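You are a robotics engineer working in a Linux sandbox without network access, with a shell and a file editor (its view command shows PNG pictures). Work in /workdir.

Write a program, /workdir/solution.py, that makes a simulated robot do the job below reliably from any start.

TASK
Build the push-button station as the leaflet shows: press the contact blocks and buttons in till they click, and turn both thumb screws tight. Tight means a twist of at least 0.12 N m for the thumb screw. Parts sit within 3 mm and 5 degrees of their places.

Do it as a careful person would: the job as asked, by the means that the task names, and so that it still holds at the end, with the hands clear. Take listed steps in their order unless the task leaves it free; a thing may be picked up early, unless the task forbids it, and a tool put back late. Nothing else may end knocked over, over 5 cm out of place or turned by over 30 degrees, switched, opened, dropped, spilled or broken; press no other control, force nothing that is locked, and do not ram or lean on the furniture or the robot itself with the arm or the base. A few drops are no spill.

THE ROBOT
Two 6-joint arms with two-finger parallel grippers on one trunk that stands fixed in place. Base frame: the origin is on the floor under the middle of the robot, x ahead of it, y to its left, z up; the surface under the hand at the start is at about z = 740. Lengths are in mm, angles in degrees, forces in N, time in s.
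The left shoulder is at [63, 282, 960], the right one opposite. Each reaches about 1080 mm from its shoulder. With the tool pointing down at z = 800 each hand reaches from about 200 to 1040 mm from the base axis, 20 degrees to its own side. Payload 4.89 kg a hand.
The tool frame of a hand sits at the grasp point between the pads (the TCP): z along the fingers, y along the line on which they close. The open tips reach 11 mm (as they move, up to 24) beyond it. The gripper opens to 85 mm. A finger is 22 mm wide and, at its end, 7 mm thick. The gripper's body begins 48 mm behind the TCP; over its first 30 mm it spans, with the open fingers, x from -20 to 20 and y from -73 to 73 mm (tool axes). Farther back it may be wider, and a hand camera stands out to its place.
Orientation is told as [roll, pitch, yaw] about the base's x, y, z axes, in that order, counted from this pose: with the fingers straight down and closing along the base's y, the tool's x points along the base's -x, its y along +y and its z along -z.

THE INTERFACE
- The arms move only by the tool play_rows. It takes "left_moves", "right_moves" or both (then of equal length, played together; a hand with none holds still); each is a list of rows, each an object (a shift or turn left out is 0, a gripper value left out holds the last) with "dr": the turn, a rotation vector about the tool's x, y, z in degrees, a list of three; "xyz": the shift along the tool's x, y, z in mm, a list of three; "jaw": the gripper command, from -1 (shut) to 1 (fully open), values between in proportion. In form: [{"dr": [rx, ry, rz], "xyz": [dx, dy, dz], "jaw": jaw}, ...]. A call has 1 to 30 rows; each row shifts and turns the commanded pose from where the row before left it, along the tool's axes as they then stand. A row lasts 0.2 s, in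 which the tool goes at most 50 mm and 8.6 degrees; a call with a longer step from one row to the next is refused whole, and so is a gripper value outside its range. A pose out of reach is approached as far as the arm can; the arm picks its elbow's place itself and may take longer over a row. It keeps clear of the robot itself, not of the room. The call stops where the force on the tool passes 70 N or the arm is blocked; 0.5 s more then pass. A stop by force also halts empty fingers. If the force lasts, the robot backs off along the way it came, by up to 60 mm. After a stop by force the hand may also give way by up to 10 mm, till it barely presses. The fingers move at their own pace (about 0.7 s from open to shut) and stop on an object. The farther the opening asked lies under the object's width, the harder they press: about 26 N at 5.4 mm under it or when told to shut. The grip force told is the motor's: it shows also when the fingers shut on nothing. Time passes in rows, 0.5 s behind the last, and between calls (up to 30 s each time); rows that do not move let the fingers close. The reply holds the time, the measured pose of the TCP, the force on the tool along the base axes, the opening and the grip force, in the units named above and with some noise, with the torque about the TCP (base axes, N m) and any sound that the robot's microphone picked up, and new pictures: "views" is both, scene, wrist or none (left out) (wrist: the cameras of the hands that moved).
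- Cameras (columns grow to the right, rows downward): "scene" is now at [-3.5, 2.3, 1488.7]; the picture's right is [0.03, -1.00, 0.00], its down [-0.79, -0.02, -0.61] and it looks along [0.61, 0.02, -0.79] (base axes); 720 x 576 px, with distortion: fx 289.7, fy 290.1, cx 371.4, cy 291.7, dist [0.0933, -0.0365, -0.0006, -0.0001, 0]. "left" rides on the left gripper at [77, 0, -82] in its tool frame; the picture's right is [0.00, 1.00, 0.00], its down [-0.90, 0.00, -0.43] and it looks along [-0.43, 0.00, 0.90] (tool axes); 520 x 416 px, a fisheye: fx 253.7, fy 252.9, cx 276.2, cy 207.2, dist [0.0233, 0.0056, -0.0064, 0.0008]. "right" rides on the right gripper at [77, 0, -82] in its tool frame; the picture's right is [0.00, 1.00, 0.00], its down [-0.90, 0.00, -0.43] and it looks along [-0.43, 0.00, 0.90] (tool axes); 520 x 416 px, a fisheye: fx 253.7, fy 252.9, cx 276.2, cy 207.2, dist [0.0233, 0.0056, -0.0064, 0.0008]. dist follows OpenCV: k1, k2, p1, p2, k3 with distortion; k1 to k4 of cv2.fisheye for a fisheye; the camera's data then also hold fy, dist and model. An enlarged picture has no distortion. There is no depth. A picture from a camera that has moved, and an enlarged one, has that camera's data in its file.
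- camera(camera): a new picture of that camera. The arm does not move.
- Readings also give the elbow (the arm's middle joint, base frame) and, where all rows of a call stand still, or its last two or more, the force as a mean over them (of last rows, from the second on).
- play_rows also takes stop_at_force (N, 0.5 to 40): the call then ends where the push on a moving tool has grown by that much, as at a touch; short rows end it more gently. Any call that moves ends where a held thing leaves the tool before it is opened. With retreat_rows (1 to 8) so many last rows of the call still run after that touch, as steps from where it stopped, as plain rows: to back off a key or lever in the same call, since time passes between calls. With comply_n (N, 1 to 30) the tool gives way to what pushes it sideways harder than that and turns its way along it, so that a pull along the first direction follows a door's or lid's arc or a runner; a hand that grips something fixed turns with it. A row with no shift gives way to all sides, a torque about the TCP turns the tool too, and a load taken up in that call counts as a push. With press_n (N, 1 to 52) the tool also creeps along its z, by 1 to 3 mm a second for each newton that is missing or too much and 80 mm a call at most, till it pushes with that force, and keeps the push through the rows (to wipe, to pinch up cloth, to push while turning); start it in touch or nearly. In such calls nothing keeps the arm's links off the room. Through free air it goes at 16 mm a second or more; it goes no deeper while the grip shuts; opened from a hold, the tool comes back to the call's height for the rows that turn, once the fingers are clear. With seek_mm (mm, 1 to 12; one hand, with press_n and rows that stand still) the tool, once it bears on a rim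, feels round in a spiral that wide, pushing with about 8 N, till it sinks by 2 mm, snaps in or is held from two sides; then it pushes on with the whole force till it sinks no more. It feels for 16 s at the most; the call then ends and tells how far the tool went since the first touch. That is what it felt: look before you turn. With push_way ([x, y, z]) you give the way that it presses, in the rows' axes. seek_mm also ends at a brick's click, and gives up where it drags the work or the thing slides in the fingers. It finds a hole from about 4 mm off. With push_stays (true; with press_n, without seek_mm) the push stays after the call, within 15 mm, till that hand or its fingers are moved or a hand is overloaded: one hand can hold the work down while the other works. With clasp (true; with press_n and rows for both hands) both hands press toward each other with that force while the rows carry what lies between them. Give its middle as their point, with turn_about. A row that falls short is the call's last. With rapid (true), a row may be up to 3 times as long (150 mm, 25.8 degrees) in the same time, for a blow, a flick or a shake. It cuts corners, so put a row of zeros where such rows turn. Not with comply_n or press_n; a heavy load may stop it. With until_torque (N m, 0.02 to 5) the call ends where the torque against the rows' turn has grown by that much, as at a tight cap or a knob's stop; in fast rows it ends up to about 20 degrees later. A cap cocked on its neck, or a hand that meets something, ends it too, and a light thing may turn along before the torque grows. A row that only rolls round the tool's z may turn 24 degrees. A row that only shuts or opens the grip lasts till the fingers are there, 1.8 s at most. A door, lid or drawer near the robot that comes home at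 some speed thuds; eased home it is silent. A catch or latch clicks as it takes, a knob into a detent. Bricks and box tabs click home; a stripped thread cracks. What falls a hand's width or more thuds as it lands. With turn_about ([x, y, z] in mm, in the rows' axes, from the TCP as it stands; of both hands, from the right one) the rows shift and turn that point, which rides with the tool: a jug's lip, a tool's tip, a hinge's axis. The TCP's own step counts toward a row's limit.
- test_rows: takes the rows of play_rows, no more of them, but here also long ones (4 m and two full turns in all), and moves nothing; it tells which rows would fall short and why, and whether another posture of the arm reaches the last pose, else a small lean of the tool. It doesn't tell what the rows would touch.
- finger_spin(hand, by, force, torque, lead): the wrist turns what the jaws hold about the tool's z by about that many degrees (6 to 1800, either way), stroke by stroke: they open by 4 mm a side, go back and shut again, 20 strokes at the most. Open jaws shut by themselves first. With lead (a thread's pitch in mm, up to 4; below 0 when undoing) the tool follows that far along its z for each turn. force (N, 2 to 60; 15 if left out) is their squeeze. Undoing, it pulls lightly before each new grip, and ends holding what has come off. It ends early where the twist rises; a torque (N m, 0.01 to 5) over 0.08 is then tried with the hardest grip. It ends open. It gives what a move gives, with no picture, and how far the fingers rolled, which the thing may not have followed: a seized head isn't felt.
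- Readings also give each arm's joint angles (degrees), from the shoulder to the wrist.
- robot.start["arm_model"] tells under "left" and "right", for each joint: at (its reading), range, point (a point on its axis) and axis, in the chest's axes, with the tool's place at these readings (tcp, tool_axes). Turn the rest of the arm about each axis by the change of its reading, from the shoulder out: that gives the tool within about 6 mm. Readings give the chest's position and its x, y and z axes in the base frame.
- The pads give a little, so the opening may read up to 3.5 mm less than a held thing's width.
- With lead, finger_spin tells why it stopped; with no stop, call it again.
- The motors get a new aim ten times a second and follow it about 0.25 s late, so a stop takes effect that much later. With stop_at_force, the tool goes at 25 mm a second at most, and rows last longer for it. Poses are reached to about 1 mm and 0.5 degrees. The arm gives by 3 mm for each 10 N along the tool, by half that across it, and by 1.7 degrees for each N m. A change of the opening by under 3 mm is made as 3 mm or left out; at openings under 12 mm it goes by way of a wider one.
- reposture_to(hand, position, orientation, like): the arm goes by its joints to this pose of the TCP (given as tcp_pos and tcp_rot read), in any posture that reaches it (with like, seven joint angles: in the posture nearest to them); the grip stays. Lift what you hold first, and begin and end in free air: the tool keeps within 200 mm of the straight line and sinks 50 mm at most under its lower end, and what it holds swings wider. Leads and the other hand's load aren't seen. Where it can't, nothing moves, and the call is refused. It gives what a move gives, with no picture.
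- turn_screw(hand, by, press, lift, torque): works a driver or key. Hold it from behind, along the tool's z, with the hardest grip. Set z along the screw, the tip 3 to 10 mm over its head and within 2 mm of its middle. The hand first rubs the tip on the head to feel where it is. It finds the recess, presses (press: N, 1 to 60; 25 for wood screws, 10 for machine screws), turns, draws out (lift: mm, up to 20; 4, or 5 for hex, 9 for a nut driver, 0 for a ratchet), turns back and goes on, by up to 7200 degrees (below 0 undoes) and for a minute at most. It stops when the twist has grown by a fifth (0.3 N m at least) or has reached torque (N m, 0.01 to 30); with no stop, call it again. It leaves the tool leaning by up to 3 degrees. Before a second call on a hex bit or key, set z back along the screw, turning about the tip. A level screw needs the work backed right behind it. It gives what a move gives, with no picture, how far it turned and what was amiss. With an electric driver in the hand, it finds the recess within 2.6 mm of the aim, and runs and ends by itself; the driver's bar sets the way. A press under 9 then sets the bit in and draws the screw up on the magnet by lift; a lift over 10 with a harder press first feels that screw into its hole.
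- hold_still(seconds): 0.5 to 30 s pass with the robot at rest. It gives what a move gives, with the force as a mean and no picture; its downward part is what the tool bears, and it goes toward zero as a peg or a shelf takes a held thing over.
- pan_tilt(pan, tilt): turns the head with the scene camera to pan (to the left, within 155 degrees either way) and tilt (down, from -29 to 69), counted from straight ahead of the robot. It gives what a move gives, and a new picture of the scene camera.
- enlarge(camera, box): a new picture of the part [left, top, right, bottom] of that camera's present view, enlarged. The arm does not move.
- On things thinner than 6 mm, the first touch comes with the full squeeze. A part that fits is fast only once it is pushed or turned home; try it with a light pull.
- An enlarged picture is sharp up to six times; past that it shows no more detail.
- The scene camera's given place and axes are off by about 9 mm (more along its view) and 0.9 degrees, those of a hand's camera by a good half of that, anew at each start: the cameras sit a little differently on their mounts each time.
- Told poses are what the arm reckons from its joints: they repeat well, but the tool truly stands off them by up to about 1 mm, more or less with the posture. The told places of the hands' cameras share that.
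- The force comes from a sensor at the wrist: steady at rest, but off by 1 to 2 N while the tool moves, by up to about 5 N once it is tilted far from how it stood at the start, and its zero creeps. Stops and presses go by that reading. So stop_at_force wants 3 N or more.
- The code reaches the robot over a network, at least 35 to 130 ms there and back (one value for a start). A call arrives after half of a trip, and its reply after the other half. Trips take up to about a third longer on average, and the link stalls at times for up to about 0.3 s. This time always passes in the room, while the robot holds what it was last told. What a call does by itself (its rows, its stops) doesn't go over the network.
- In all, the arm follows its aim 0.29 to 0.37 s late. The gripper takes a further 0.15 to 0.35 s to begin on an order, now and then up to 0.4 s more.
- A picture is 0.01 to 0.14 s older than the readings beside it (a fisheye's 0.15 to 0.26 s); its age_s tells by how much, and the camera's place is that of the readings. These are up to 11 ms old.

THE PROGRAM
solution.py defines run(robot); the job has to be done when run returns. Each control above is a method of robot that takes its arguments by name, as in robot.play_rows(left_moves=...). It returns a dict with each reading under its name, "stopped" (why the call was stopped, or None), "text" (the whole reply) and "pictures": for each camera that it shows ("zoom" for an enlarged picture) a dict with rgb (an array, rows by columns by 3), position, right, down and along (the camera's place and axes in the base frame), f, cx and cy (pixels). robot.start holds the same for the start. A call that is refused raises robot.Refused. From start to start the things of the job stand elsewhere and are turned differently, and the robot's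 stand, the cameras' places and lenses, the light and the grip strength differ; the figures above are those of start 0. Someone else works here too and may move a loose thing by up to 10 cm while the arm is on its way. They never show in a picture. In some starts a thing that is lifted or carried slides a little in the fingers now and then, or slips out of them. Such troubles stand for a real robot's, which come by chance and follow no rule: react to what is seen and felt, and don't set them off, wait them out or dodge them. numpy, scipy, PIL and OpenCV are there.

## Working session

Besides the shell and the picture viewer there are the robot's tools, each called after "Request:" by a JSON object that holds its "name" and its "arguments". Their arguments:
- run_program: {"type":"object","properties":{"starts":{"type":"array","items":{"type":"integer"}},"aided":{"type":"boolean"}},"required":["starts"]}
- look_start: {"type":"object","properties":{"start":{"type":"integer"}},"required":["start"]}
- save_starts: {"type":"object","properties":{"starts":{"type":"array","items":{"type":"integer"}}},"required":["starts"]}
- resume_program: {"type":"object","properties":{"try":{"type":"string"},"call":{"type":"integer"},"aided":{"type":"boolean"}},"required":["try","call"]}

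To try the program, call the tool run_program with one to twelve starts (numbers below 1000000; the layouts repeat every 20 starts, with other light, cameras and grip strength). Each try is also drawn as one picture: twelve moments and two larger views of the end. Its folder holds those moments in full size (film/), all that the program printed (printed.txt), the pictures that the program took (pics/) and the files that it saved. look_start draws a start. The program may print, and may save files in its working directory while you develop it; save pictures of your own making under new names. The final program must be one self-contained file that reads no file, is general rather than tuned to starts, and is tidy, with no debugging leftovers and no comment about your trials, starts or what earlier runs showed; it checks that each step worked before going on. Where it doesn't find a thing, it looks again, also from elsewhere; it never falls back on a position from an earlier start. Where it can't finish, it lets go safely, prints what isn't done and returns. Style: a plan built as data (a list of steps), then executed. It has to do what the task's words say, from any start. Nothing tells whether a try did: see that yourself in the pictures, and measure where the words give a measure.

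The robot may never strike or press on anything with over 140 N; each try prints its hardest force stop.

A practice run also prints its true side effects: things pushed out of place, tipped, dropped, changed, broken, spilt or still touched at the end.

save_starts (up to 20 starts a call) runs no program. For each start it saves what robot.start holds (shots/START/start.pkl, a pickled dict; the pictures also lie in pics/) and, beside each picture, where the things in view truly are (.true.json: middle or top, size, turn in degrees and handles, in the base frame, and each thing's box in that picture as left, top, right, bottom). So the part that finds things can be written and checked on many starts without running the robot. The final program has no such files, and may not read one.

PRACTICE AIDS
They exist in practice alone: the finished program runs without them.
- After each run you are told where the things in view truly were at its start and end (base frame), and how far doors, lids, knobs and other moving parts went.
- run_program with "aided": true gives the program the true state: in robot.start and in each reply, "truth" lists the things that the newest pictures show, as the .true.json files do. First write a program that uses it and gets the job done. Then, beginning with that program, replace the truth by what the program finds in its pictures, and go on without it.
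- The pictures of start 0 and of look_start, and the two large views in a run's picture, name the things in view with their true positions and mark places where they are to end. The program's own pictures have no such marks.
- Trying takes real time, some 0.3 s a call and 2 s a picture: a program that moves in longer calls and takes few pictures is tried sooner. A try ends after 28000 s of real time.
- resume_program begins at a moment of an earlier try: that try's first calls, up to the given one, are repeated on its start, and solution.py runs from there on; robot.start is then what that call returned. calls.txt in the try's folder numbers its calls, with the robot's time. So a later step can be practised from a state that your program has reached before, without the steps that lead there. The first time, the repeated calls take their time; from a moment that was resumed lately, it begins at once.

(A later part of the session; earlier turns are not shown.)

```bash
cd /workdir; cat dev/p2_parts.py
```

```text
# ---------------------------------------------------------------- the parts

FLOOR, RIM, DECK = 4.0, 22.0, 48.0
SEATS = (-63.0, -21.0, 21.0, 63.0)
HOLES = (-102.0, 102.0)
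SIDES = (-1, 1)
ROUND = 15

# tips: where the finger tips go, in the part's frame. use: "fit" puts the part in, "pass" leaves its top
# free for the other hand, "lift" only serves to lay it down elsewhere, with its side "down" to the table.
Grip = namedtuple("Grip", "use tips width down")
Sign = namedtuple("Sign", "colour middle size")
SLANT = (X + Z) / np.sqrt(2)


class Kind:
    """A sort of thing.

    shape: its solids, with z up from the middle of its foot.
    period: the turn about z after which it looks the same.
    leans: the turns from upright in which it can rest on the table, the usual one first.
    grips: the ways to hold it, the one for fitting it first.
    signs: how many of its first solids are big enough to give it away.
    facets: flat faces whose edges show from near by as steps in the shading.
    """

    def __init__(self, name, shape, period=360, leans=(Z * 0,), grips=(), signs=1, size=None, facets=()):
        self.name, self.shape, self.period, self.grips, self.facets = name, shape, period, grips, facets
        self.signs = [Sign(solid.colour, (solid.points.min(axis=0) + solid.points.max(axis=0)) / 2,
                           np.array(size or np.ptp(solid.points, axis=0)[:2])) for solid in shape[:signs]]
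        self.colour, self.middle, (self.size, breadth) = self.signs[0]
        self.oblong = self.size > 1.5 * breadth
        self.skin = np.vstack([solid.skin() for solid in shape if solid.hides])
        self.corners = np.vstack([solid.points for solid in shape])
        self.height = self.corners[:, 2].max()
        self.rests = [Pose(Z * -(self.corners @ turn(lean)[2]).min(), turn(lean)) for lean in leans]


class Thing:
    def __init__(self, kind, pose):
        self.kind, self.pose, self.score, self.seen = kind, pose, 0.0, 0.0

    @property
    def shape(self):
        return placed(self.kind.shape, self.pose)

    @property
    def skin(self):
        return self.pose(self.kind.skin)

    @property
    def middle(self):
        return self.pose(self.kind.middle)

    def near(self, point, within):
        return np.linalg.norm(self.skin - point, axis=1).min() < within

    def rated(self, views, covers=()):
        """Sets how well the pictures show the thing at its pose (score, up to 1) and along how many mm of outline."""
        scores, self.seen = [], 0.0
        for view in views:
            scale = view.scale(self.middle)
            line = outline(view, self.shape, covers, spacing=max(scale, 2))
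            if len(line.points) >= 10:
                scores.append(contrast(view, line, [(0, 0, 0)], (max(scale, 1.5), max(2.5 * scale, 3)))[0])
                self.seen += len(line.points) * max(scale, 2) / scale / len(views)
        self.score = float(sum(scores) / max(len(scores), len(views) - 1, 1))
        return self

    def support(self, benefit=0.0):
        """Of two readings of the same spot, the one that explains more edges has more support."""
        return (self.score + benefit - 0.35) * np.sqrt(self.seen)


def grip(use, point, along, across, width, down=None):
    """Finger tips at the point, the fingers pointing along one axis and closing along the other."""
    tips = Pose(point, np.column_stack([np.cross(across, along), across, along]))
    return Grip(use, tips, width, along if down is None else down)


def block(colour):
    shape = [Solid(colour, box(both(5.8), both(14.8), (0,)) + box(both(7), both(16), (1.2, 25))),
             Solid("black", box(both(3), both(4), (25, 28)))]
    facets = [Solid("facet", box(xs, ys, (0.6, 24.6)))
              for side in SIDES for xs, ys in (([7 * side], both(16)), (both(7), [16 * side]))]
    grips = [grip("fit", (0, 0, 13), -Z, X, 14), grip("pass", (4, 0, 12.5), X, Y, 32),
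             grip("pass", (0, 5, 0), -Y, X, 14), grip("lift", (-2, 0, 15), SLANT, Y, 32, down=X),
             grip("lift", (3, 0, 14), X, Z, 27), grip("lift", (0, 0, 13), -Z, Y, 32), grip("lift", (0, 4, 12.5), -Y, X, 14),
             grip("lift", (0, 0, 12), Z, Y, 32, down=SLANT), grip("lift", (0, 0, 12), Z, X, 14)]
    return Kind(colour + " block", shape, 180, (Y * 90, Z * 0, X * 90), grips, size=(27, 27), facets=facets)


BARREL = Solid("black", drum((20, 0), (22, 1), (22, 14)))


def button(colour):
    shape = [Solid(colour, drum((25, 22.5), (25, 31.5), (23, 32.7), (12, 33))), Solid("black", drum((30, 14), (30, 19.5))),
             BARREL, Solid(None, drum((30, 19.5), (30, 21.3))),
             Solid(colour if colour == "white" else None, drum((29, 21.8), (28, 22.5)))]
    grips = [grip("fit", (0, 0, 24), -Z, X, 25), grip("pass", (7, 0, 9), X, Y, 30),
             grip("lift", (3, 0, 19), SLANT, Y, 30, down=X), grip("lift", (0, 0, 11), Z, Y, 22, down=SLANT)]
    return Kind(colour + " button", shape, ROUND, (Z * 0, Y * 73, Y * 180), grips, signs=2)


def mushroom():
    shape = [Solid("red", drum((34, 28), (40, 30), (40, 37), (36, 41), (22, 43.3), (8, 44))),
             Solid("black", drum((30, 14), (30, 22))), BARREL, Solid(None, drum((18, 22), (18, 28)))]
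    grips = [grip("fit", (0, 0, 28), -Z, X, 39.5), grip("pass", (6, 0, 10), X, Y, 30),
             grip("lift", (3, 0, 17), SLANT, Y, 30, down=X), grip("lift", (5, 0, 34), X, Y, 39.5),
             grip("lift", (0, 0, 11), Z, Y, 22, down=SLANT)]
    return Kind("mushroom button", shape, ROUND, (Z * 0, Y * 73, Y * 180), grips, signs=2)


def screw():
    shape = [Solid("black", drum((17.7, 16), (17.7, 30))), Solid("white", drum((3.5, 0), (5, 1), (5, 16), sides=12))]
    grips = [grip("fit", (0, 0, 22.5), -Z, X, 17.7), grip("pass", (4, 0, 2.5), X, Y, 5),
             grip("lift", (0, 0, 21), SLANT, Y, 17.7, down=X)]
    kind = Kind("thumb screw", shape, ROUND, (Z * 0, Y * 90, Y * 180), grips)
    kind.rests[0] = Pose(Z * 4)
    return kind


def lid():
    shape = [Solid("yellow", box(both(115), both(29), (0, 26)), hides=False),
             Solid(None, box(both(115), both(29), (0, 22)))]
    for x, colour in zip(SEATS, ("green", "blue", "white", "red")):
        shape.append(Solid(colour, box(both(15, x), (-26, -19), (26.01,))))
        shape.append(Solid("grey", drum((22.8, 22.2), (22.8, 26), x=x), bore=True))
    shape += [Solid("grey", drum((6.2, 22.2), (6.2, 26), x=x, sides=16), bore=True) for x in HOLES]
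    grips = [grip("fit", (x, 0, 8), -Z, Y, 58) for x in (0, -30, 30)]
    for side in SIDES:
        grips += [grip("lift", (0, 12 * side, 13), -side * Y, Z, 26, down=(-side * Y - Z) / np.sqrt(2))]
        grips += [grip("lift", (113.7 * end, 4 * side, 9), (side * Y + Z) / np.sqrt(2), X, 2.6, down=side * Y) for end in SIDES]
    return Kind("lid", shape, 360, (Z * 0, X * 90, X * -90, X * 180), grips)


def base():
    shape = [Solid("grey", box(both(115), both(29), (0, RIM)), hides=False),
             Solid("grey", [(-x, y, z + 12) for y, z, x in drum((15, 115), (15, 128), (9, 132), sides=12)])]
    for end, hole in zip(SIDES, HOLES):
        shape += [Solid(None, box(both(115), (26.5 * end, 29 * end), (0, RIM))),
                  Solid("grey", box((94.5 * end, 110 * end), both(12), (FLOOR, 43.4))),
                  Solid("black", drum((5.7, 43.41), x=hole, sides=16))]
        shape += [Solid("grey", box((100.5 * end, 112.7 * end), (15.5 * side, 26 * side), (FLOOR, 29))
                        + box((103.5 * end, 109.7 * end), (18.5 * side, 23 * side), (34,))) for side in SIDES]
    for x, colour in zip(SEATS, ("green", "green", "green", "red")):
        shape.append(Solid(colour, box(both(6, x), both(14), (FLOOR,))))
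        for side in SIDES:
            shape += [Solid(None, box((x + 7.3 * side, x + 10 * side), both(12), (FLOOR - 1, FLOOR + 4))),
                      Solid(None, box(both(5, x), (16.3 * side, 19 * side), (FLOOR - 1, FLOOR + 4)))]
    return Kind("base", shape)


GREEN_BLOCK, RED_BLOCK = block("green"), block("red")
GREEN_BUTTON, BLUE_BUTTON, WHITE_BUTTON = button("green"), button("blue"), button("white")
MUSHROOM, SCREW, LID, BASE = mushroom(), screw(), lid(), base()
STAND = Kind("screw stand", [Solid("white", box(both(45), both(20), (20,))), Solid(None, box(both(45), both(20), (0, 20)))], 180)
LEAFLET = Kind("leaflet", [Solid("white", box(both(210), (0, 2), (0,)) + box(both(210), (135, 137), (265,)))])


def tip_of(opening):
    """How far the finger tips stand beyond the TCP."""
    return float(np.sqrt(57.5 ** 2 - (opening / 2 - 5.7) ** 2) - 33.2)


@functools.lru_cache(maxsize=None)
def fingers(opening):
    """The two fingers in the tool frame."""
    tip, half = tip_of(opening), opening / 2
    shape = []
    for side in SIDES:
        def slab(width, inner, outer, z):
            return box(both(width), (side * inner, side * outer), (z,))
        shape += [Solid(None, slab(11, half, half + 7.5, tip) + slab(11, half, half + 7.5, tip - 38)),
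                  Solid(None, slab(8, half + 7, half + 14, tip - 16) + slab(8, half + 7, half + 14, tip - 38)),
                  Solid(None, slab(19.5, half + 2, half + 14, tip - 38) + slab(19.5, half + 2, half + 32, tip - 51)
                        + slab(19.5, 4, half + 32, -52))]
    return shape


BODY = [Solid(None, box(both(20), both(48), (-48, -78))),
        Solid(None, drum((86, -78), (90, -190), sides=12)),
        Solid(None, drum((125, -190), (125, -310), sides=12)),
        Solid(None, box((20, 98), both(20), (-112, -72)))]


# ---------------------------------------------------------------- finding things

CELL = 3.0
SURE = 0.42
EXPLAINED_BY = {"white": COLOURLESS, "black": ("grey", "black")}

Area = namedtuple("Area", "cells usable")


def area_between(low, high, edge=None):
    """A grid of table points between two corners; usable are those within the table's edge."""
    cells = np.stack(np.meshgrid(*(np.arange(a, b, CELL) for a, b in zip(low, high)), indexing="ij"), axis=-1)
    return Area(cells, np.ones(cells.shape[:2], bool) if edge is None else beyond(edge, cells) < 0)


def laid_out(view, image, area, height):
    """A map of the picture laid out on the area, as if all it shows lay at this height."""
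    uv = view.project(np.dstack([area.cells, np.full(area.usable.shape, TABLE + height)])).astype(np.float32)
    return cv2.remap(image, uv, None, cv2.INTER_LINEAR, borderMode=cv2.BORDER_CONSTANT) * area.usable


def paint(mask, view, solid, margin, value=1):
    """Sets a solid's silhouette and a margin round it, or wipes the silhouette out."""
    hull = cv2.convexHull(np.clip(view.project(solid.points), -1e4, 1e4).astype(np.int32))
    if value:
        cv2.polylines(mask, [hull], True, 1, min(1 + 2 * int(margin * view.scale(solid.points[0])), 99))
    cv2.fillConvexPoly(mask, hull, value)


def silhouette(view, solids, margin):
    mask = np.zeros(view.size[::-1], np.uint8)
    for solid in solids:
        paint(mask, view, solid, margin)
    return mask


def unexplained(view, colour, known, margin, rest=0.0):
    """Where the picture shows a colour; where known things account for it, only this rest of it."""
    mask = np.zeros(view.size[::-1], np.uint8)
    for thing in known:
        for solid in sorted(thing.shape, key=lambda solid: solid.points[:, 2].max()):
            if thing.kind is LEAFLET or solid.bore or solid.colour in EXPLAINED_BY.get(colour, (colour,)):
                paint(mask, view, solid, margin)
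            elif solid.colour == LID.colour:
                paint(mask, view, solid, margin, 0)
    return view.maps[colour] * (1 - (1 - rest) * mask) * (1 - silhouette(view, view.covers, 3))


def patches(view, kind, sign, area, known, count):
    """Up to count places, as (point, heading), that show a patch of the sign's colour and size."""
    height, half = kind.rests[0](sign.middle)[2], sign.size / 2
    plan = laid_out(view, unexplained(view, sign.colour, known, 3), area, height)
    ticks = np.arange(-int(length(half) / CELL) - 6, int(length(half) / CELL) + 7) * CELL
    offsets = np.stack(np.meshgrid(ticks, ticks, indexing="ij"), axis=-1)
    yaws, answers = np.arange(0, 180 if kind.oblong else 1, 6), []
    for yaw in yaws:
        outside = (np.abs(offsets @ turn(Z * yaw)[:2, :2]) - half).max(axis=-1)
        inner, ring = outside < 0, (outside > 6) & (outside < 15)
        kernel = (inner / inner.sum() - ring / ring.sum()).astype(np.float32)
        answers.append(cv2.filter2D(plan, -1, kernel, borderType=cv2.BORDER_CONSTANT))
    best, found = np.max(answers, axis=0), []
    while len(found) < count and best.max() > 0.14:
        cell = np.unravel_index(best.argmax(), best.shape)
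        found.append((np.append(area.cells[cell], TABLE + height), yaws[np.argmax([a[cell] for a in answers])]))
        best[np.linalg.norm(area.cells - area.cells[cell], axis=-1) < 1.5 * half[1] + 8] = 0
    return found


def refitted(views, thing, covers=(), free=ON_TABLE, reach=3.0):
    centring = Pose(-thing.kind.middle)
    found = fit(views, placed(thing.kind.shape, centring), Pose(thing.middle, thing.pose.R), free, covers=covers, reach=reach)
    return Thing(thing.kind, found @ centring).rated(views, covers)


def identify(view, kind, sign, point, yaw, covers):
    """The way to rest on the table that best matches a patch; the kind's usual one wins a close call."""
    pixel, matches = view.project(point), []
    for number, rest in enumerate(kind.rests):
        if kind.oblong:
            yaws = [yaw + half + off for half in range(0, kind.period, 180) for off in (-3, 0, 3)]
        else:
            yaws = range(0, kind.period if abs(rest.R[2, 2]) > 0.99 else 360, 15)
        middle = view.on_level(pixel, TABLE + rest(sign.middle)[2])
        poses = [Pose(middle, turn(Z * angle) @ rest.R) @ Pose(-sign.middle) for angle in yaws]
        benefit = 0 if number else 0.15 / max(view.scale(point), 1)
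        matches += [(score + benefit, benefit, pose)
                    for score, pose in search([view], kind.shape, poses, 9 if kind.oblong else 6, covers)[:3]]
    best = max(match[0] for match in matches)
    things = [(refitted([view], Thing(kind, pose), covers), benefit) for score, benefit, pose in matches if score >= best - 0.35]
    return max(things, key=lambda entry: entry[0].support(entry[1]))[0]


def covers_near(things, point, within=45.0):
    return [solid for thing in things if thing.near(point, within) for solid in thing.shape if solid.hides]


def find(view, wanted, area, known=(), covers=(), doubts=()):
    """The things that rest on the table within the area, beside those known. wanted tells how many of each kind.

    doubts are things that were looked for closely in vain; a match there has to be very good.
    """
    wanted, found = Counter(wanted), []

    def merit(thing):
        return thing.score - 0.3 * sum(doubt.kind is thing.kind and length(doubt.middle - thing.middle) < 20 for doubt in doubts)

    for number, kind in itertools.product(range(2), list(wanted)):
        if not wanted[kind] or number >= len(kind.signs):
            continue
        rivals = [kind] if number else [other for other in wanted if (other.colour, other.oblong) == (kind.colour, kind.oblong)]
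        others, options = [*known, *found], []
        count = sum(wanted[rival] for rival in rivals) + 3 + len(doubts)
        for point, yaw in patches(view, kind, kind.signs[number], area, others, count):
            near = [*covers, *covers_near(others, point)]
            options.append(max((identify(view, rival, rival.signs[number], point, yaw, near) for rival in rivals), key=merit))
        for thing in sorted(options, key=merit, reverse=True):
            if merit(thing) > SURE and wanted[thing.kind] and all(length(thing.middle - other.middle) > 15 for other in found):
                wanted[thing.kind] -= 1
                found.append(thing)
    return found


def clumps(views, kind, sign, point, radius, known):
    """Up to two places in space, as (point, long axis), where all views show the sign's colour."""
    ticks = np.arange(-radius, radius + 1, 4.0)
    grid = np.stack(np.meshgrid(point[0] + ticks, point[1] + ticks, TABLE + np.arange(4, 90, 4.0), indexing="ij"), axis=-1)
    votes, found = np.ones(grid.shape[:3]), []
    for view in views:
        uv = view.project(grid)
        blurred = cv2.GaussianBlur(unexplained(view, sign.colour, known, 1, rest=0.25), (0, 0), 4 * view.scale(point))
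        votes *= (0.03 + sample(blurred, uv) * view.shows(uv)) ** (1 / len(views))
    while len(found) < 2 and votes.max() > 0.3:
        labels, _ = ndimage.label(votes > 0.6 * votes.max())
        points = grid[labels > 0 if kind.oblong else labels == labels.flat[votes.argmax()]]
        middle = points.mean(axis=0)
        found.append((middle, np.linalg.svd(points - middle, full_matrices=False)[2][0]))
        votes[labels == labels.flat[votes.argmax()]] = 0
        votes[np.linalg.norm((grid - middle)[..., :2], axis=-1) < kind.size * 0.8] = 0
    return found


def attitudes(kind, axis):
    """Axes that cover the ways in which a thing can lie; for an oblong one along the given axis, but for half turns."""
    if kind.oblong:
        return [turn(Z * (bearing(axis) + yaw)) @ turn(Y * pitch) @ turn(X * roll)
                for yaw in (-4, 0, 4) for pitch in (-12, -6, 0, 6, 12) for roll in range(90, 270, 12)]
    return [turn(Z * yaw) @ turn(Y * tilt) @ turn(Z * spin) for tilt in range(0, 181, 18)
            for yaw in np.linspace(0, 360, 1 + int(19 * np.sin(np.radians(tilt))), endpoint=False)
            for spin in range(0, kind.period, 20)]


def find_anyhow(views, kind, point, radius, known, edge, likely=()):
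    """A thing of this kind near the point, however it lies and on whatever; None if there is none.

    The likely poses and those at rest on the table win a close call.
    """
    def covers(point):
        return covers_near(known, point, kind.size / 2 + 30)

    def settled(pose, *rounds):
        thing = Thing(faceted, pose)
        for free, reach in rounds:
            thing = refitted(views, thing, covers(thing.middle), free, reach)
        return thing

    def possible(thing):
        gaps = [min(solid.distance(thing.shape[0].points).min() + 5, solid.distance(thing.middle[None])[0])
                for solid in covers_near(known, thing.middle)]
        gaps += [thing.pose(kind.corners)[:, 2].min() - TABLE + 5, -12 - beyond(edge, thing.middle)]
        return thing.score > SURE and min(gaps) > 0

    faceted, step = copy.copy(kind), 4 if kind.oblong else 2.5
    faceted.shape = [*kind.shape, *kind.facets]
    area = area_between(point[:2] - radius, point[:2] + radius, edge)
    matches = [(settled(thing.pose, (ON_TABLE, 3)), 0.06) for view in views for thing in find(view, [kind], area, known)]
    matches += [(settled(pose, (NEARLY_LEVEL, 4), (NEARLY_LEVEL, 2)), 0.06) for pose in likely]
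    for sign in kind.signs:
        for middle, axis in clumps(views, kind, sign, point, radius, known):
            poses = [Pose(middle, axes) @ Pose(-sign.middle) for axes in attitudes(kind, axis)]
            poses = [pose for _, pose in search(views, kind.shape, poses, 3 * step, (), step, (X, Y, Z))]
            poses = search(views, faceted.shape, poses[:60 + len(poses) // 15], 2 * step, covers(middle), step, (X, Y, Z))
            matches += [(settled(pose, (ANYHOW, 1.5 * step), (ANYHOW, 2)), 0) for _, pose in poses[:8]]
    if matches and (kind.oblong or kind.facets):
        best = max(matches, key=lambda entry: entry[0].score)[0]
        twins = [Pose(best.middle, best.pose.R @ turn(180 * axis)) @ Pose(-kind.middle) for axis in (X, Y, Z)]
        matches += [(settled(pose, (ANYHOW, 2)), 0) for pose in twins]
    matches = [(thing.support(benefit), thing) for thing, benefit in matches if possible(thing)]
    if not matches:
        return None
    best = max(matches, key=lambda entry: entry[0])[1]
    return Thing(kind, best.pose).rated(views, covers(best.middle))
```

```bash
cd /workdir; cat dev/p3_robot.py
```

```text
# ---------------------------------------------------------------- the robot

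class Setback(Exception):
    """Something did not go as planned; the step may be tried again."""


class Unreachable(Setback):
    """This hand cannot get there."""


class Link:
    """The robot, its newest readings and the sounds heard since they were last cleared."""

    def __init__(self, robot):
        self.robot, self.readings, self.sounds = robot, dict(robot.start), ""

    def call(self, control, **arguments):
        try:
            reply = getattr(self.robot, control)(**arguments)
        except self.robot.Refused as refusal:
            raise Setback(f"{control} was refused: {refusal}") from None
        self.readings.update(reply)
        self.sounds += str(reply.get("heard", ""))
        return reply

    @property
    def clicked(self):
        return "snap" in self.sounds or "click" in self.sounds


def camera_of(picture):
    axes = np.column_stack([picture["right"], picture["down"], picture["along"]])
    return Pose(picture["position"], Rotation.from_matrix(axes).as_matrix())


class Head:
    """The scene camera, turned to the table."""

    def __init__(self, link):
        self.link, self.error = link, Pose()
        self.whole = link.call("pan_tilt", pan=0, tilt=55)["pictures"]["scene"]

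    def look(self):
        """Enlargements of the table, side by side, as one view."""
        whole = self.whole
        local = camera_of(whole).inverse()(box(WORK_X, WORK_Y, (TABLE,)))
        uv = (whole["cx"], whole["cy"]) + whole["f"] * local[:, :2] / local[:, 2:]
        size = np.array(whole["rgb"].shape[1::-1])
        low, high = np.maximum(uv.min(axis=0) - 8, 0), np.minimum(uv.max(axis=0) + 8, size)
        middle = (low[0] + high[0]) / 2
        tiles = [self.link.call("enlarge", camera="scene", box=[int(a), int(low[1]), int(b), int(high[1])])["pictures"]["zoom"]
                 for a, b in ((low[0], middle + 6), (middle - 6, high[0]))]
        first = tiles[0]
        zoom = first["f"] / tiles[1]["f"]
        shift = np.array([first["cx"], first["cy"]]) - zoom * np.array([tiles[1]["cx"], tiles[1]["cy"]])
        canvas = (int(shift[0] + zoom * tiles[1]["rgb"].shape[1]), first["rgb"].shape[0])
        rgb = cv2.warpAffine(tiles[1]["rgb"], np.column_stack([zoom * np.eye(2), shift]), canvas, borderMode=cv2.BORDER_REPLICATE)
        seam = int(shift[0] + first["rgb"].shape[1]) // 2
        rgb[:, :seam] = first["rgb"][:, :seam]
        return View(dict(first, rgb=rgb), camera_of(first) @ self.error, table_tint(rgb))

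    def correct(self, things):
        """Learns how the camera sits on its mount from things whose places a hand camera has measured."""
        view, pixels, points = self.look(), [], []
        for thing in things:
            _, start = search([view], thing.kind.shape, [thing.pose @ Pose(R=turn(Z * yaw)) for yaw in (-2, 0, 2)], 35, step=2)[0]
            pixels.append(view.project(refitted([view], Thing(thing.kind, start)).shape[0].points))
            points.append(thing.shape[0].points)

        def misses(change):
            camera = view.camera @ Pose(change[:3], turn(change[3:]))
            return np.append(view.project(points, camera) - pixels, change / (9, 9, 12, 0.9, 0.9, 0.9))

        change = least_squares(misses, np.zeros(6), loss="soft_l1").x
        self.error = self.error @ Pose(change[:3], turn(change[3:]))


SHOULDER, WRIST_BEHIND, WRIST_ASIDE, WRIST_LINK, JOINT_RADIUS = (60.0, 420.0), 242.0, 134.0, 100.0, 65.0
SPAN = (295.0, 885.0)

# How far a load may sit off where it is thought to be: along and about the tool's axes.
FROM_TABLE = (0.3, 0.5, 2.5, 0.2, 0.7, 0.2)
FROM_HAND = (0.8, 0.5, 1.5, 0.3, 2.0, 0.3)
UNSURE = (2.5, 0.5, 2.5, 0.3, 6.0, 0.3)


class Hand:
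    """One arm with its gripper and camera. load is the thing it holds, with its pose in the tool frame."""

    def __init__(self, link, side):
        self.link, self.side = link, side
        self.load, self.grip, self.leeway, self.fumbles, self.table_edge = None, None, UNSURE, 0, None
        self.sign = 1 if side == "left" else -1
        self.shoulder = np.array(SHOULDER) * (1, self.sign)
        self.home = Pose((400, 310 * self.sign, 1280), tool_axes(0))
        self.whole = link.robot.start["pictures"][side]
        self.mount = self.pose.inverse() @ camera_of(self.whole)
        self.tint = table_tint(self.whole["rgb"])

    @property
    def pose(self):
        angles = self.link.readings[self.side + "_tcp_rot"]
        return Pose(self.link.readings[self.side + "_tcp_pos"],
                    Rotation.from_euler("xyz", angles, degrees=True).as_matrix() @ FINGERS_DOWN)

    @property
    def opening(self):
        return float(self.link.readings[self.side + "_gripper_width"])

    @property
    def held(self):
        """The load as a thing in the base frame."""
        return Thing(self.load.kind, self.pose @ self.load.pose)

    def span(self, point):
        return length(point[:2] - self.shoulder)

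    def reaches(self, point, stretch=0):
        return SPAN[0] - stretch < self.span(point) < SPAN[1] + stretch

    def within_span(self, pose):
        """The pose, drawn toward or away from the shoulder as far as the wrist needs."""
        out = pose(Z * -WRIST_BEHIND)[:2] - self.shoulder
        return pose.shifted(np.append(out * (np.clip(length(out), *SPAN) / length(out) - 1), 0))

    def solids(self, opening=None):
        shape = fingers(round(self.opening if opening is None else opening)) + BODY
        return shape + ([solid for solid in self.load.shape if solid.colour and solid.bulky] if self.load else [])

    def room(self, pose, points, opening=None):
        """How near the wrist, the hand and its load would come to these points, up to 30 mm; -30 if they met the table."""
        solids, across = self.solids(opening), turn(Z * self.heading(pose)) @ Y
        link = np.cross(pose.R[:, 2], across)
        joints = pose(Z * -WRIST_BEHIND) - WRIST_LINK * link / length(link) + np.outer((0, self.sign * WRIST_ASIDE), across)
        lowest = [pose(solid.points)[:, 2].min() for solid in solids if not solid.colour]
        if min(*lowest, joints[0, 2] - JOINT_RADIUS) < TABLE + 1:
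            return -30.0
        local = pose.inverse()(points)
        local = local[(np.abs(local - (0, 0, -110)) < (165, 130, 230)).all(axis=1)]
        return min(cdist(joints, points).min(initial=99) - JOINT_RADIUS, *(solid.distance(local).min(initial=30) for solid in solids))

    def heading(self, pose):
        """Which way the arm points when the hand is at this pose."""
        out = pose(Z * -WRIST_BEHIND)[:2] - self.shoulder
        return bearing(out) + self.sign * np.degrees(np.arcsin(min(WRIST_ASIDE / length(out), 1)))

    def wrist(self, pose):
        """A pose's lean from straight down, its yaw, and its roll from the middle of the wrist's range."""
        lean, middle = turn_between(-Z, pose.R[:, 2]), self.heading(pose)
        roll = wrap(Pose(R=turn(-lean) @ pose.R).yaw - middle)
        return lean, middle + roll, roll

    def course(self, way, step, swing, first=None):
        """Poses from the present one along the way, so that the wrist stays within its range."""
        poses = [first or self.pose]
        for goal in way:
            start = poses[-1]
            (lean0, yaw0, _), (lean1, yaw1, _) = self.wrist(start), self.wrist(goal)
            count = int(max(length(goal.p - start.p) / step, np.hypot(yaw1 - yaw0, length(lean1 - lean0)) / swing)) + 1
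            poses += [Pose(start.p + t * (goal.p - start.p), turn(lean0 + t * (lean1 - lean0)) @ tool_axes(yaw0 + t * (yaw1 - yaw0)))
                      for t in np.arange(1, count + 1) / count]
        return poses

    def rows(self, way, step, swing=8.0):
        poses = self.course(way, step, swing)
        steps = [a.inverse() @ b for a, b in zip(poses, poses[1:])]
        return [{"xyz": step.p.tolist(), "dr": turn_of(step.R).tolist()} for step in steps]

    def can_follow(self, way):
        rows = self.rows(way[:-3][::1 + len(way) // 16] + way[-3:], 150, 40)
        return "fall short" not in self.link.call("test_rows", **{self.side + "_moves": rows[:30]})["text"]

    def play(self, rows, **options):
        """Plays rows; returns why they were stopped, or None."""
        for first in range(0, len(rows), 30):
            stopped = self.link.call("play_rows", **{self.side + "_moves": rows[first:first + 30]}, **options)["stopped"]
            if self.load and not self.holds():
                name, self.load = self.load.kind.name, None
                raise Setback(f"the {name} slipped out of the {self.side} hand")
            if stopped:
                return stopped
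        return None

    def holds(self):
        width = self.grip.width
        return width - min(4.5, 0.7 * width) < self.opening < width + 3

    def follow(self, way, within=1.5, opening=None, step=None):
        """Goes through free air along the way and ends at rest, within so many mm of its last pose if it can."""
        for _ in range(3):
            rows = self.rows(way, step or (30 if self.load else 48)) + [{}]
            if opening is not None:
                rows[0]["jaw"] = float(opening) / 42.5 - 1
            stopped = self.play(rows)
            if stopped:
                raise Setback(f"the {self.side} hand was held up: {stopped}")
            way, miss = way[-1:], way[-1].inverse() @ self.pose
            if length(miss.p) < within and length(turn_of(miss.R)) < max(within, 0.6):
                return
        if length(miss.p) > 4 or length(turn_of(miss.R)) > 3:
            raise Unreachable(f"the {self.side} hand does not get there")

    def feel(self, goal, step=4.0):
        """Goes slowly to the goal or till it touches; returns how far it stayed short."""
        self.play(self.rows([goal], step) + [{}], stop_at_force=5)
        return length(self.pose.p - goal.p)

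    def press(self, force, seek=None):
        """Pushes straight down; with seek it first feels round for the way in."""
        options = {"seek_mm": seek} if seek else {}
        self.play([{}] * (2 if seek else 10), press_n=force, push_way=(-self.pose.R[2]).tolist(), **options)

    def open(self, opening):
        self.load = None
        self.play([{"jaw": min(float(opening) / 42.5 - 1, 1.0)}])

    def shut(self):
        self.play([{"jaw": -1.0}])

    def back_off(self, by=35.0):
        """Draws the hand back along its fingers."""
        self.play(self.rows([self.pose @ Pose(Z * -by)], 12) + [{}])

    def let_go(self, back=35.0):
        self.open(self.opening + 7)
        self.back_off(back)

    def take(self, thing, grip, leeway):
        """Shuts on a thing, which centres it between the fingers."""
        self.grip, self.leeway, self.fumbles = grip, leeway, 0
        self.shut()
        if not self.holds():
            found = self.opening
            self.open(max(found, grip.width) + 7)
            raise Setback(f"the fingers met {found:.0f} mm instead of the {thing.kind.name}")
        tips = self.pose.inverse() @ thing.pose @ grip.tips
        pitch = np.degrees(np.arctan2(tips.R[0, 2], tips.R[2, 2]))
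        squared = Pose(tips.p * (1, 0, 1), turn(Y * pitch) @ turn(Z * (180 if tips.R[1, 1] < 0 else 0)))
        self.load = Thing(thing.kind, squared @ grip.tips.inverse())

    def look(self, point, width):
        """An enlarged picture of so many mm round a point."""
        camera = self.pose @ self.mount
        local = camera.inverse()(point)
        aside = max(length(local[:2]), 1e-6)
        middle = (self.whole["cx"], self.whole["cy"]) + self.whole["f"] * np.arctan2(aside, local[2]) * local[:2] / aside
        size = np.array(self.whole["rgb"].shape[1::-1])
        half = min(self.whole["f"] * np.arctan(width / 2 / length(local)), size.min() / 2 - 1)
        middle = np.clip(middle, half, size - half)
        picture = self.link.call("enlarge", camera=self.side, box=[int(v) for v in (*(middle - half), *(middle + half))])
        covers = placed(fingers(round(self.opening)) + BODY[:1], self.pose)
        return View(picture["pictures"]["zoom"], camera, self.tint, covers, self.table_edge)

    def check_load(self, view):
        """Measures how the load sits, if the picture shows that; it can slide along the pads and turn between them."""
        kind, tool = self.load.kind, self.pose
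        pivot = tool @ Pose(Z * (tip_of(self.opening) - 6))
        offset = pivot.inverse() @ self.held.pose
        shape = placed(kind.shape, offset)

        def sitting(start):
            found = fit([view], shape, start, self.leeway, tool.R, reach=2.0)
            thing, moved = Thing(kind, found @ offset).rated([view]), pivot.inverse() @ found
            return thing.score - 0.03 * length(np.append(moved.p, turn_of(moved.R)) / self.leeway), thing

        slid = search([view], shape, [pivot], 12, ways=tool.R.T[2:])
        turned = search([view], shape, [pivot @ Pose(R=turn(Y * pitch)) for pitch in range(-40, 41, 10)], 10, ways=tool.R.T[::2])
        _, best = max(map(sitting, [pivot] + [pose for _, pose in slid + turned[:4]]), key=lambda entry: entry[0])
        if best.score > SURE:
            self.load.pose = tool.inverse() @ best.pose
```

```bash
cd /workdir; cat dev/p4_bench.py
```

```text
# ---------------------------------------------------------------- the table

THREE_SIDES = ((0, 30, -30), (115, 90, 140), (-115, -90, -140))


def assembled(fitted):
    """The station as a kind of its own, with these parts in their places."""
    parts = [solid for kind, place in fitted for solid in placed(kind.shape, place)]
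    if not any(kind is LID for kind, _ in fitted):
        return Kind("station", BASE.shape + parts)
    outside = [solid for solid in parts if solid.points[:, 2].max() > 40]
    return Kind("station", outside + BASE.shape[:2] + [Solid(None, BASE.shape[0].points)])


def tool_at(grip, pitch=0, flip=0, shallower=0):
    """The TCP's pose in a part's frame for this grip."""
    return grip.tips @ Pose(R=turn(Y * pitch) @ turn(Z * flip)) @ Pose(Z * -(tip_of(grip.width) + shallower))


def lean_of(pose):
    """How far the fingers point away from straight down."""
    return float(np.degrees(np.arccos(np.clip(-pose.R[2, 2], -1, 1))))


def grasps(thing):
    """The ways to take a thing from above: (cost, the thing turned to suit, grip, TCP in the thing's frame)."""
    found = []
    for yaw, (number, grip), pitch, flip, shallower in itertools.product(
            range(0, 360, thing.kind.period), enumerate(thing.kind.grips), (0, -20, 20), (0, 180), (0, 4)):
        turned, tool = Thing(thing.kind, thing.pose @ Pose(R=turn(Z * yaw))), tool_at(grip, pitch, flip, shallower)
        lean = lean_of(turned.pose @ tool)
        if lean < 48:
            cost = 3 * lean + 10 * abs(pitch) + 50 * shallower + 60 * number + 400 * (grip.use == "lift")
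            found.append((cost, turned, grip, tool))
    return sorted(found, key=lambda entry: entry[0])[:200]


class Bench:
    """The robot and what it knows of the things on the table. It is wary once a step has had a setback."""

    def __init__(self, robot, parts):
        self.link = Link(robot)
        self.hands = [Hand(self.link, "left"), Hand(self.link, "right")]
        self.head = Head(self.link)
        self.loose, self.fitted = Counter(parts), []
        self.station, self.things, self.doubts, self.hunts = None, [], [], Counter()
        self.edge, self.clutter = None, np.empty((0, 3))
        self.wary, self.whim = False, np.random.default_rng(0)

    @property
    def holder(self):
        return next((hand for hand in self.hands if hand.load), None)

    def other(self, hand):
        return self.hands[hand is self.hands[0]]

    def handiest(self, point):
        """Both hands, the one that gets to the point more easily first."""
        return sorted(self.hands, key=lambda hand: (not hand.reaches(point), hand.span(point)))

    def replace(self, thing, by=None):
        self.things = [other for other in self.things if other is not thing] + ([by] if by else [])
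        if thing is self.station and by:
            self.station = by

    def add_to_station(self, kind, place):
        self.loose[kind] -= 1
        self.fitted.append((kind, place))
        self.replace(self.station, Thing(assembled(self.fitted), self.station.pose))

    # -- looking

    def survey(self):
        """Takes the hands out of the way and finds everything with the scene camera."""
        for hand in self.hands:
            self.park(hand)
        view = self.head.look()
        corners = tuple(zip(WORK_X, WORK_Y))
        bare = ndimage.binary_opening(laid_out(view, view.maps["table"], area_between(*corners), 0) > 0.5, np.ones((15, 15)))
        if bare.sum() < 100:
            raise Setback("the table is not in sight")
        self.edge = ConvexHull(area_between(*corners).cells[bare]).equations
        area = area_between(*corners, self.edge)
        for hand in self.hands:
            hand.table_edge = self.edge

        known = []
        for thing in self.things:
            again = refitted([view], thing, covers_near([other for other in self.things if other is not thing], thing.middle))
            if again.score > SURE - 0.2 * (thing.kind is LEAFLET) and length(again.middle - thing.middle) < 6:
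                known.append(thing)
        if not any(thing.kind is LEAFLET for thing in known):
            poses = [level(760, 0, TABLE, yaw) for yaw in range(-120, -59, 5)]
            known += [refitted([view], Thing(LEAFLET, pose), reach=10)
                      for score, pose in search([view], LEAFLET.shape, poses, 300, step=10)[:1] if score > 0.25]
        station = self.station.kind if self.station else assembled([])
        order = ("yellow", "grey", "green", "red", "blue", "white", "black")
        missing = Counter([station, STAND]) + self.loose - Counter(thing.kind for thing in known)
        missing = dict(sorted(missing.items(), key=lambda item: (order.index(item[0].colour), not item[0].oblong)))
        self.things = known + find(view, missing, area, known, doubts=self.doubts)
        self.station = next((thing for thing in self.things if thing.kind is station), self.station)
        if self.station is None:
            raise Setback("the base is not in sight")
        self.replace(self.station, self.station)

        unknown = (1 - view.maps["table"]) * (1 - silhouette(view, [s for thing in self.things for s in thing.shape], 9))
        inside = Area(area.cells, ndimage.binary_erosion(area.usable, iterations=6))
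        cells = area.cells[::2, ::2][ndimage.binary_opening(laid_out(view, unknown, inside, 15) > 0.6, np.ones((4, 4)))[::2, ::2]]
        self.clutter = np.vstack([np.column_stack([cells, np.full(len(cells), TABLE + z)]) for z in (10, 30, 50, 70)])

    def look_down_on(self, hand, point, size, rolls=range(-135, 136, 45)):
        """Takes the hand camera above a point and looks at so many mm round it."""
        self.park(self.other(hand))
        _, yaw, roll = hand.wrist(Pose(point, tool_axes(0)))
        above = np.append(point[:2], max(point[2], TABLE + 20) + 25 + 0.3 * size + 30 * bool(hand.load))
        options = []
        for turned, ahead in itertools.product(rolls, (70 - 0.15 * size, 0)):
            axes = tool_axes(yaw - roll + turned)
            options.append([hand.within_span(Pose(above - ahead * axes[:, 0], axes))])
        self.go(hand, options, None if hand.load else 85, costs=[0, 150] * len(rolls))
        return hand.look(point, size)

    def measure(self, hand, thing, within=30.0):
        """Finds a thing on the table again with the hand's camera; None if it is not there."""
        radius = thing.kind.size / 2 + within + 15
        view = self.look_down_on(hand, thing.middle, 2 * radius)
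        area = area_between(thing.middle[:2] - radius, thing.middle[:2] + radius, self.edge)
        others = [other for other in self.things if other is not thing]
        wanted = {**{kind: 0 for kind in +self.loose}, thing.kind: 1}
        found = next(iter(find(view, wanted, area, others, hand.held.shape if hand.load else ())), None)
        self.replace(thing, found)
        return found

    def locate(self, hand, kind, point, radius, likely=()):
        """Looks from three sides for a thing of this kind, however it lies; None if there is none."""
        views = [self.look_down_on(hand, point, 2 * radius + 20, rolls) for rolls in THREE_SIDES]
        found = find_anyhow(views, kind, point, radius, self.things, self.edge, likely)
        self.replace(None, found)
        return found

    def hunt(self, kind):
        """Searches the table with the hand cameras for a part that the scene camera does not show."""
        self.hunts[kind] += 1
        if self.hunts[kind] > 3:
            raise Setback(f"the {kind.name} is lost")
        spots = [np.array([x, y, TABLE + 20]) for x in (370, 560, 750) for y in range(-400, 401, 200)]
        for spot in sorted(spots, key=lambda spot: length(spot - self.station.middle)):
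            try:
                if self.locate(self.handiest(spot)[0], kind, spot, 130):
                    return
            except Unreachable:
                continue
        raise Setback(f"the {kind.name} is nowhere to be seen")

    def calibrate(self, hand, thing):
        """Learns how the hand's camera sits on its mount by viewing one thing from three sides."""
        sights, corners = [], thing.kind.shape[0].points
        poses = [level(*thing.middle[:2], TABLE, bearing(thing.pose.R[:, 0]) + yaw) for yaw in (-3, 0, 3, 177, 180, 183)]
        for rolls in THREE_SIDES:
            view = self.look_down_on(hand, thing.middle, thing.kind.size + 100, rolls)
            matches = [Thing(thing.kind, pose) for _, pose in search([view], thing.kind.shape, poses, 40, step=2.5)[:4]]
            for reach in (6, 2):
                matches = [refitted([view], match, free=NEARLY_LEVEL, reach=reach) for match in matches]
            best = max(matches, key=lambda match: match.score)
            if best.score < SURE:
                raise Setback(f"the {thing.kind.name} is not where it was seen")
            sights.append((view.camera, (view.camera.inverse() @ best.pose)(corners)))
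        start = level(*best.pose.p[:2], TABLE, best.pose.yaw)

        def misses(x):
            error, true = Pose(x[:3], turn(x[3:6])), (start @ level(x[6], x[7], 0, x[8]))(corners)
            return np.append([(camera @ error)(seen) - true for camera, seen in sights], x[:6] / (12, 12, 12, 1, 1, 1))

        x = least_squares(misses, np.zeros(9)).x
        if np.sqrt(np.mean(misses(x) ** 2)) > 1.2:
            raise Setback(f"the views of the {thing.kind.name} do not agree")
        hand.mount = hand.mount @ Pose(x[:3], turn(x[3:6]))
        found = Thing(thing.kind, start @ level(x[6], x[7], 0, x[8]))
        self.replace(thing, found)
        return found

    # -- moving

    def obstacles(self, ignore=None):
        return np.vstack([self.clutter] + [thing.skin for thing in self.things if thing is not ignore])

    def route(self, hand, goal):
        """A way to the goal, clear of all things and round the leaflet if need be. A load is carried low."""
        start, points = hand.pose, self.obstacles()
        if length((goal.p - start.p)[:2]) < 12 and length(turn_of(start.R.T @ goal.R)) < 8:
            return [goal]
        corners = np.vstack([solid.points for solid in hand.solids()])
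        floor, step, opening = (TABLE + 25, 20, None) if hand.load else (TABLE + 55, 40, 85)

        def clear_height(pose):
            lowest, best = max(floor - (corners @ pose.R[2]).min(), 0 if hand.load else pose.p[2]), (-99, 0)
            for z in lowest + np.arange(0, 136, 15):
                best = max(best, (round(min(hand.room(Pose((*pose.p[:2], z), pose.R), points, opening), 12)), -z))
                if best[0] == 12:
                    break
            return best[0], -best[1]

        ways = []
        for via in ([], [pose.shifted(X * min(560 - pose.p[0], 0)) for pose in (start, goal)]):
            poses = [hand.within_span(pose) for pose in hand.course([*via, goal], step, 7.5)]
            rooms, heights = np.transpose([clear_height(pose) for pose in poses])
            heights[[0, -1]] = np.maximum(heights[[0, -1]], (start.p[2], goal.p[2]))
            count = np.arange(len(poses))
            heights = (heights - (20 if hand.load else 35) * np.abs(count - count[:, None])).max(axis=1)
            way = [Pose((*pose.p[:2], z), pose.R) for pose, z in zip(poses, heights)]
            ways.append((rooms.sum() - 12 * len(rooms), way + [goal]))
            if rooms.min() == 12:
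                break
        return max(ways, key=lambda entry: entry[0])[1]

    def go(self, hand, options, opening=None, ignore=None, costs=None):
        """Each option is a list of poses to take in turn. Goes to the first pose of the best; returns its number."""
        points, yaw = self.obstacles(ignore), hand.wrist(hand.pose)[1]
        openings, ranked = np.broadcast_to(opening, len(options)), []
        for number, poses in enumerate(options):
            room = min(hand.room(pose, points, openings[number]) for pose in poses)
            roll = max(abs(hand.wrist(pose)[2]) for pose in poses)
            cost = 40 * max(8 - room, 0) + 200 * max(1 - room, 0) + 3 * max(roll - 125, 0) + abs(hand.wrist(poses[0])[1] - yaw) / 3
            if room > -3 and roll < 168:
                ranked.append((cost + (costs[number] if costs else 0) + self.wary * self.whim.uniform(0, 60), number))
        for _, number in sorted(ranked)[:12]:
            way = self.route(hand, options[number][0])
            if hand.can_follow(way + options[number][1:]):
                hand.follow(way, opening=openings[number])
                return number
        raise Unreachable(f"the {hand.side} hand has no clear way there")

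    def park(self, hand):
        if length(hand.pose.p - hand.home.p) > 20:
            hand.follow(self.route(hand, hand.home), within=4)

    def clear_spots(self, near, room):
        """Points of the bare table that both hands reach, as (cost, point), the handiest first."""
        spots = np.array([spot for spot in itertools.product(range(360, 661, 30), range(-240, 241, 30), [TABLE])
                          if all(hand.reaches(np.array(spot), -30) for hand in self.hands)])
        lacking = [room - cKDTree(self.obstacles()[:, :2]).query(spots[:, :2])[0],
                   130 - cKDTree(self.station.skin[:, :2]).query(spots[:, :2])[0],
                   170 + beyond(self.edge, spots)]
        costs = np.linalg.norm(spots - near, axis=1) / 4 + (10, 5, 5) @ np.maximum(lacking, 0)
        return [(costs[k], spots[k]) for k in np.argsort(costs)[:15]]

    # -- handling

    def grasp(self, hand, found, places):
        """Takes a thing that has been measured closely, so that the wrist can turn it to one of the places; lifts it clear.

        A block's plunger hardly shows in the dark base, so a block from there is only lifted out.
        """
        self.park(self.other(hand))
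        choices, options, costs = grasps(found), [], []
        clear = max(found.skin[:, 2].max() + 15, TABLE + 52)
        for cost, turned, grip, tool in choices:
            goal = turned.pose @ tool
            back = (clear - goal(Z * tip_of(grip.width))[2]) / goal.R[2, 2]
            options.append([goal @ Pose(Z * back * share) for share in (1, 0.5, 0)])
            roll = min(abs(hand.wrist(place @ tool)[2]) for place in places) if grip.use == "fit" else 0
            costs.append(cost + 3 * max(roll - 125, 0) + 300 * (roll > 160))
        openings = [grip.width + 9 for _, _, grip, _ in choices]
        number = self.go(hand, options, openings, found, costs)
        (_, turned, grip, tool), approach = choices[number], options[number][2].inverse() @ options[number][0]

        self.replace(found)
        view = hand.look(found.middle, found.kind.size + 60)
        turned = refitted([view], turned, covers_near(self.things, found.middle), reach=2.5)
        if turned.score < 0.6 * found.score:
            raise Setback(f"the {found.kind.name} has been moved")
        goal = turned.pose @ tool
        hand.follow([goal @ approach], within=0.8)
        if hand.feel(goal) > 4:
            hand.follow([goal @ approach], within=4, step=15)
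            raise Unreachable(f"the fingers met something beside the {found.kind.name}")
        if found.kind.facets and self.station.near(found.middle, 20):
            grip = grip._replace(use="lift")
        hand.take(turned, grip, FROM_TABLE if turned.pose.R[2, 2] > 0.9999 else UNSURE)
        if hand.feel(goal @ Pose(Z * -20), step=5) > 8:
            hand.let_go()
            raise Setback(f"the {found.kind.name} does not come free")
        hand.follow([goal @ approach], within=4, step=15)

    def drag_clear(self, hand, thing):
        """Draws a thing away from its neighbours, with the shut finger tips on its top."""
        self.park(self.other(hand))
        skin, points = thing.skin, self.obstacles(thing)
        others = cKDTree(points[points[:, 2] > skin[:, 2].min() + 5, :2])
        distance = 12 if self.station.near(thing.middle, 15) else 45

        def room(shift):
            gaps = [min(others.query((skin + share * shift)[:, :2])[0].min(), 30) for share in (0.2, 0.5, 1)]
            return sum(gaps) - max(beyond(self.edge, skin + shift).max() + 40, 0)

        shift = max((turn(Z * yaw) @ X * distance for yaw in range(0, 360, 20)), key=room)
        top = np.append(thing.middle[:2], skin[:, 2].max() + tip_of(0))
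        goals = [Pose(top, tool_axes(bearing(shift) + yaw)) for yaw in (0, 90, 180, 270)]
        goal = goals[self.go(hand, [[goal.shifted(Z * 25), goal.shifted(shift + Z * 5)] for goal in goals], 0, thing)]
        hand.feel(goal.shifted(Z * -12))
        hand.play(hand.rows([hand.pose.shifted(shift)], 5), press_n=6)
        hand.back_off()

    def pick(self, kind, fitters, places):
        """Picks up the part of this kind that is nearest to the station, so that it can end in one of these hands."""
        def hands_for(thing):
            upright = thing.pose.R[2, 2] > 0.7
            return sorted(self.handiest(thing.middle), key=lambda hand: (
                not hand.reaches(thing.middle, 25), (hand if upright else self.other(hand)) not in fitters))

        if not any(thing.kind is kind for thing in self.things):
            self.hunt(kind)
        seen = min((thing for thing in self.things if thing.kind is kind), key=lambda thing: length(thing.middle - self.station.middle))
        if self.wary:
            self.replace(seen)
            found = self.locate(hands_for(seen)[0], kind, seen.middle, kind.size / 2 + 35)
        else:
            found = self.measure(hands_for(seen)[0], seen)
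        if found is None:
            self.doubts.append(seen)
            raise Setback(f"the {kind.name} is not where it was seen")
        for hand in hands_for(found):
            with contextlib.suppress(Unreachable):
                return self.grasp(hand, found, places)
        self.drag_clear(hands_for(found)[0], found)
        raise Setback(f"there was no room for the fingers round the {kind.name}")

    def hand_over(self, giver):
        """Rights a part by passing it to the other hand, which takes it by its top."""
        taker, kind, top = self.other(giver), giver.load.kind, giver.load.pose.R[:, 2]
        self.park(taker)
        lean = np.clip(90 - length(turn_between(Z, top)) / 2, 35, 55)
        axes = max((turn(X * -giver.sign * lean) @ tool_axes(yaw) for yaw in (90, -90)), key=lambda axes: (axes @ top)[2])
        choices = [(cost + 8 * height, spot + Z * height) for cost, spot in self.clear_spots(giver.pose.p, 70) for height in (75, 130)]
        self.go(giver, [[Pose(point, axes) @ Pose(-giver.load.middle)] for _, point in choices], costs=[cost for cost, _ in choices])
        giver.leeway = UNSURE
        giver.check_load(giver.look(giver.held.middle, kind.size + 45))

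        part, grip = giver.held, kind.grips[0]
        goals = [part.pose @ tool_at(grip, flip=flip) for flip in (0, 180)]
        goal = goals[self.go(taker, [[goal @ Pose(Z * -70), goal] for goal in goals], grip.width + 13)]
        taker.follow([goal @ Pose(Z * -25)], within=0.8, step=15)
        if taker.feel(goal) > 2:
            raise Setback(f"the {taker.side} hand did not get round the {kind.name}")
        taker.take(part, grip, FROM_HAND)
        giver.let_go(55)
        self.park(giver)

    def set_down(self, hand):
        """Puts the load on a free spot of the table that both hands reach."""
        self.park(self.other(hand))
        lean = turn(turn_between(hand.load.pose.R @ hand.grip.down, Z))
        height = max((solid.points @ lean[2]).max() + (0 if solid.colour else 2) for solid in hand.solids())
        choices = [(cost, Pose(spot + Z * height, tool_axes(yaw) @ lean))
                   for cost, spot in self.clear_spots(hand.pose.p, 60) for yaw in range(0, 360, 30)]
        number = self.go(hand, [[pose.shifted(Z * 55), pose] for _, pose in choices], costs=[cost for cost, _ in choices])
        hand.feel(choices[number][1].shifted(Z * -1))
        hand.let_go(55)

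    def fetch(self, kind, fitters, places):
        """Gets a part of this kind into one of these hands, held by its top; returns that hand."""
        for _ in range(4):
            if not self.holder:
                self.pick(kind, fitters, places)
            if self.holder.grip.use == "pass" and self.other(self.holder) in fitters and self.holder.fumbles < 3:
                self.hand_over(self.holder)
            if self.holder.grip.use == "fit" and self.holder in fitters and self.holder.fumbles < 3:
                return self.holder
            self.set_down(self.holder)
            self.survey()
        raise Setback(f"the {kind.name} could not be got into the right hold")
```

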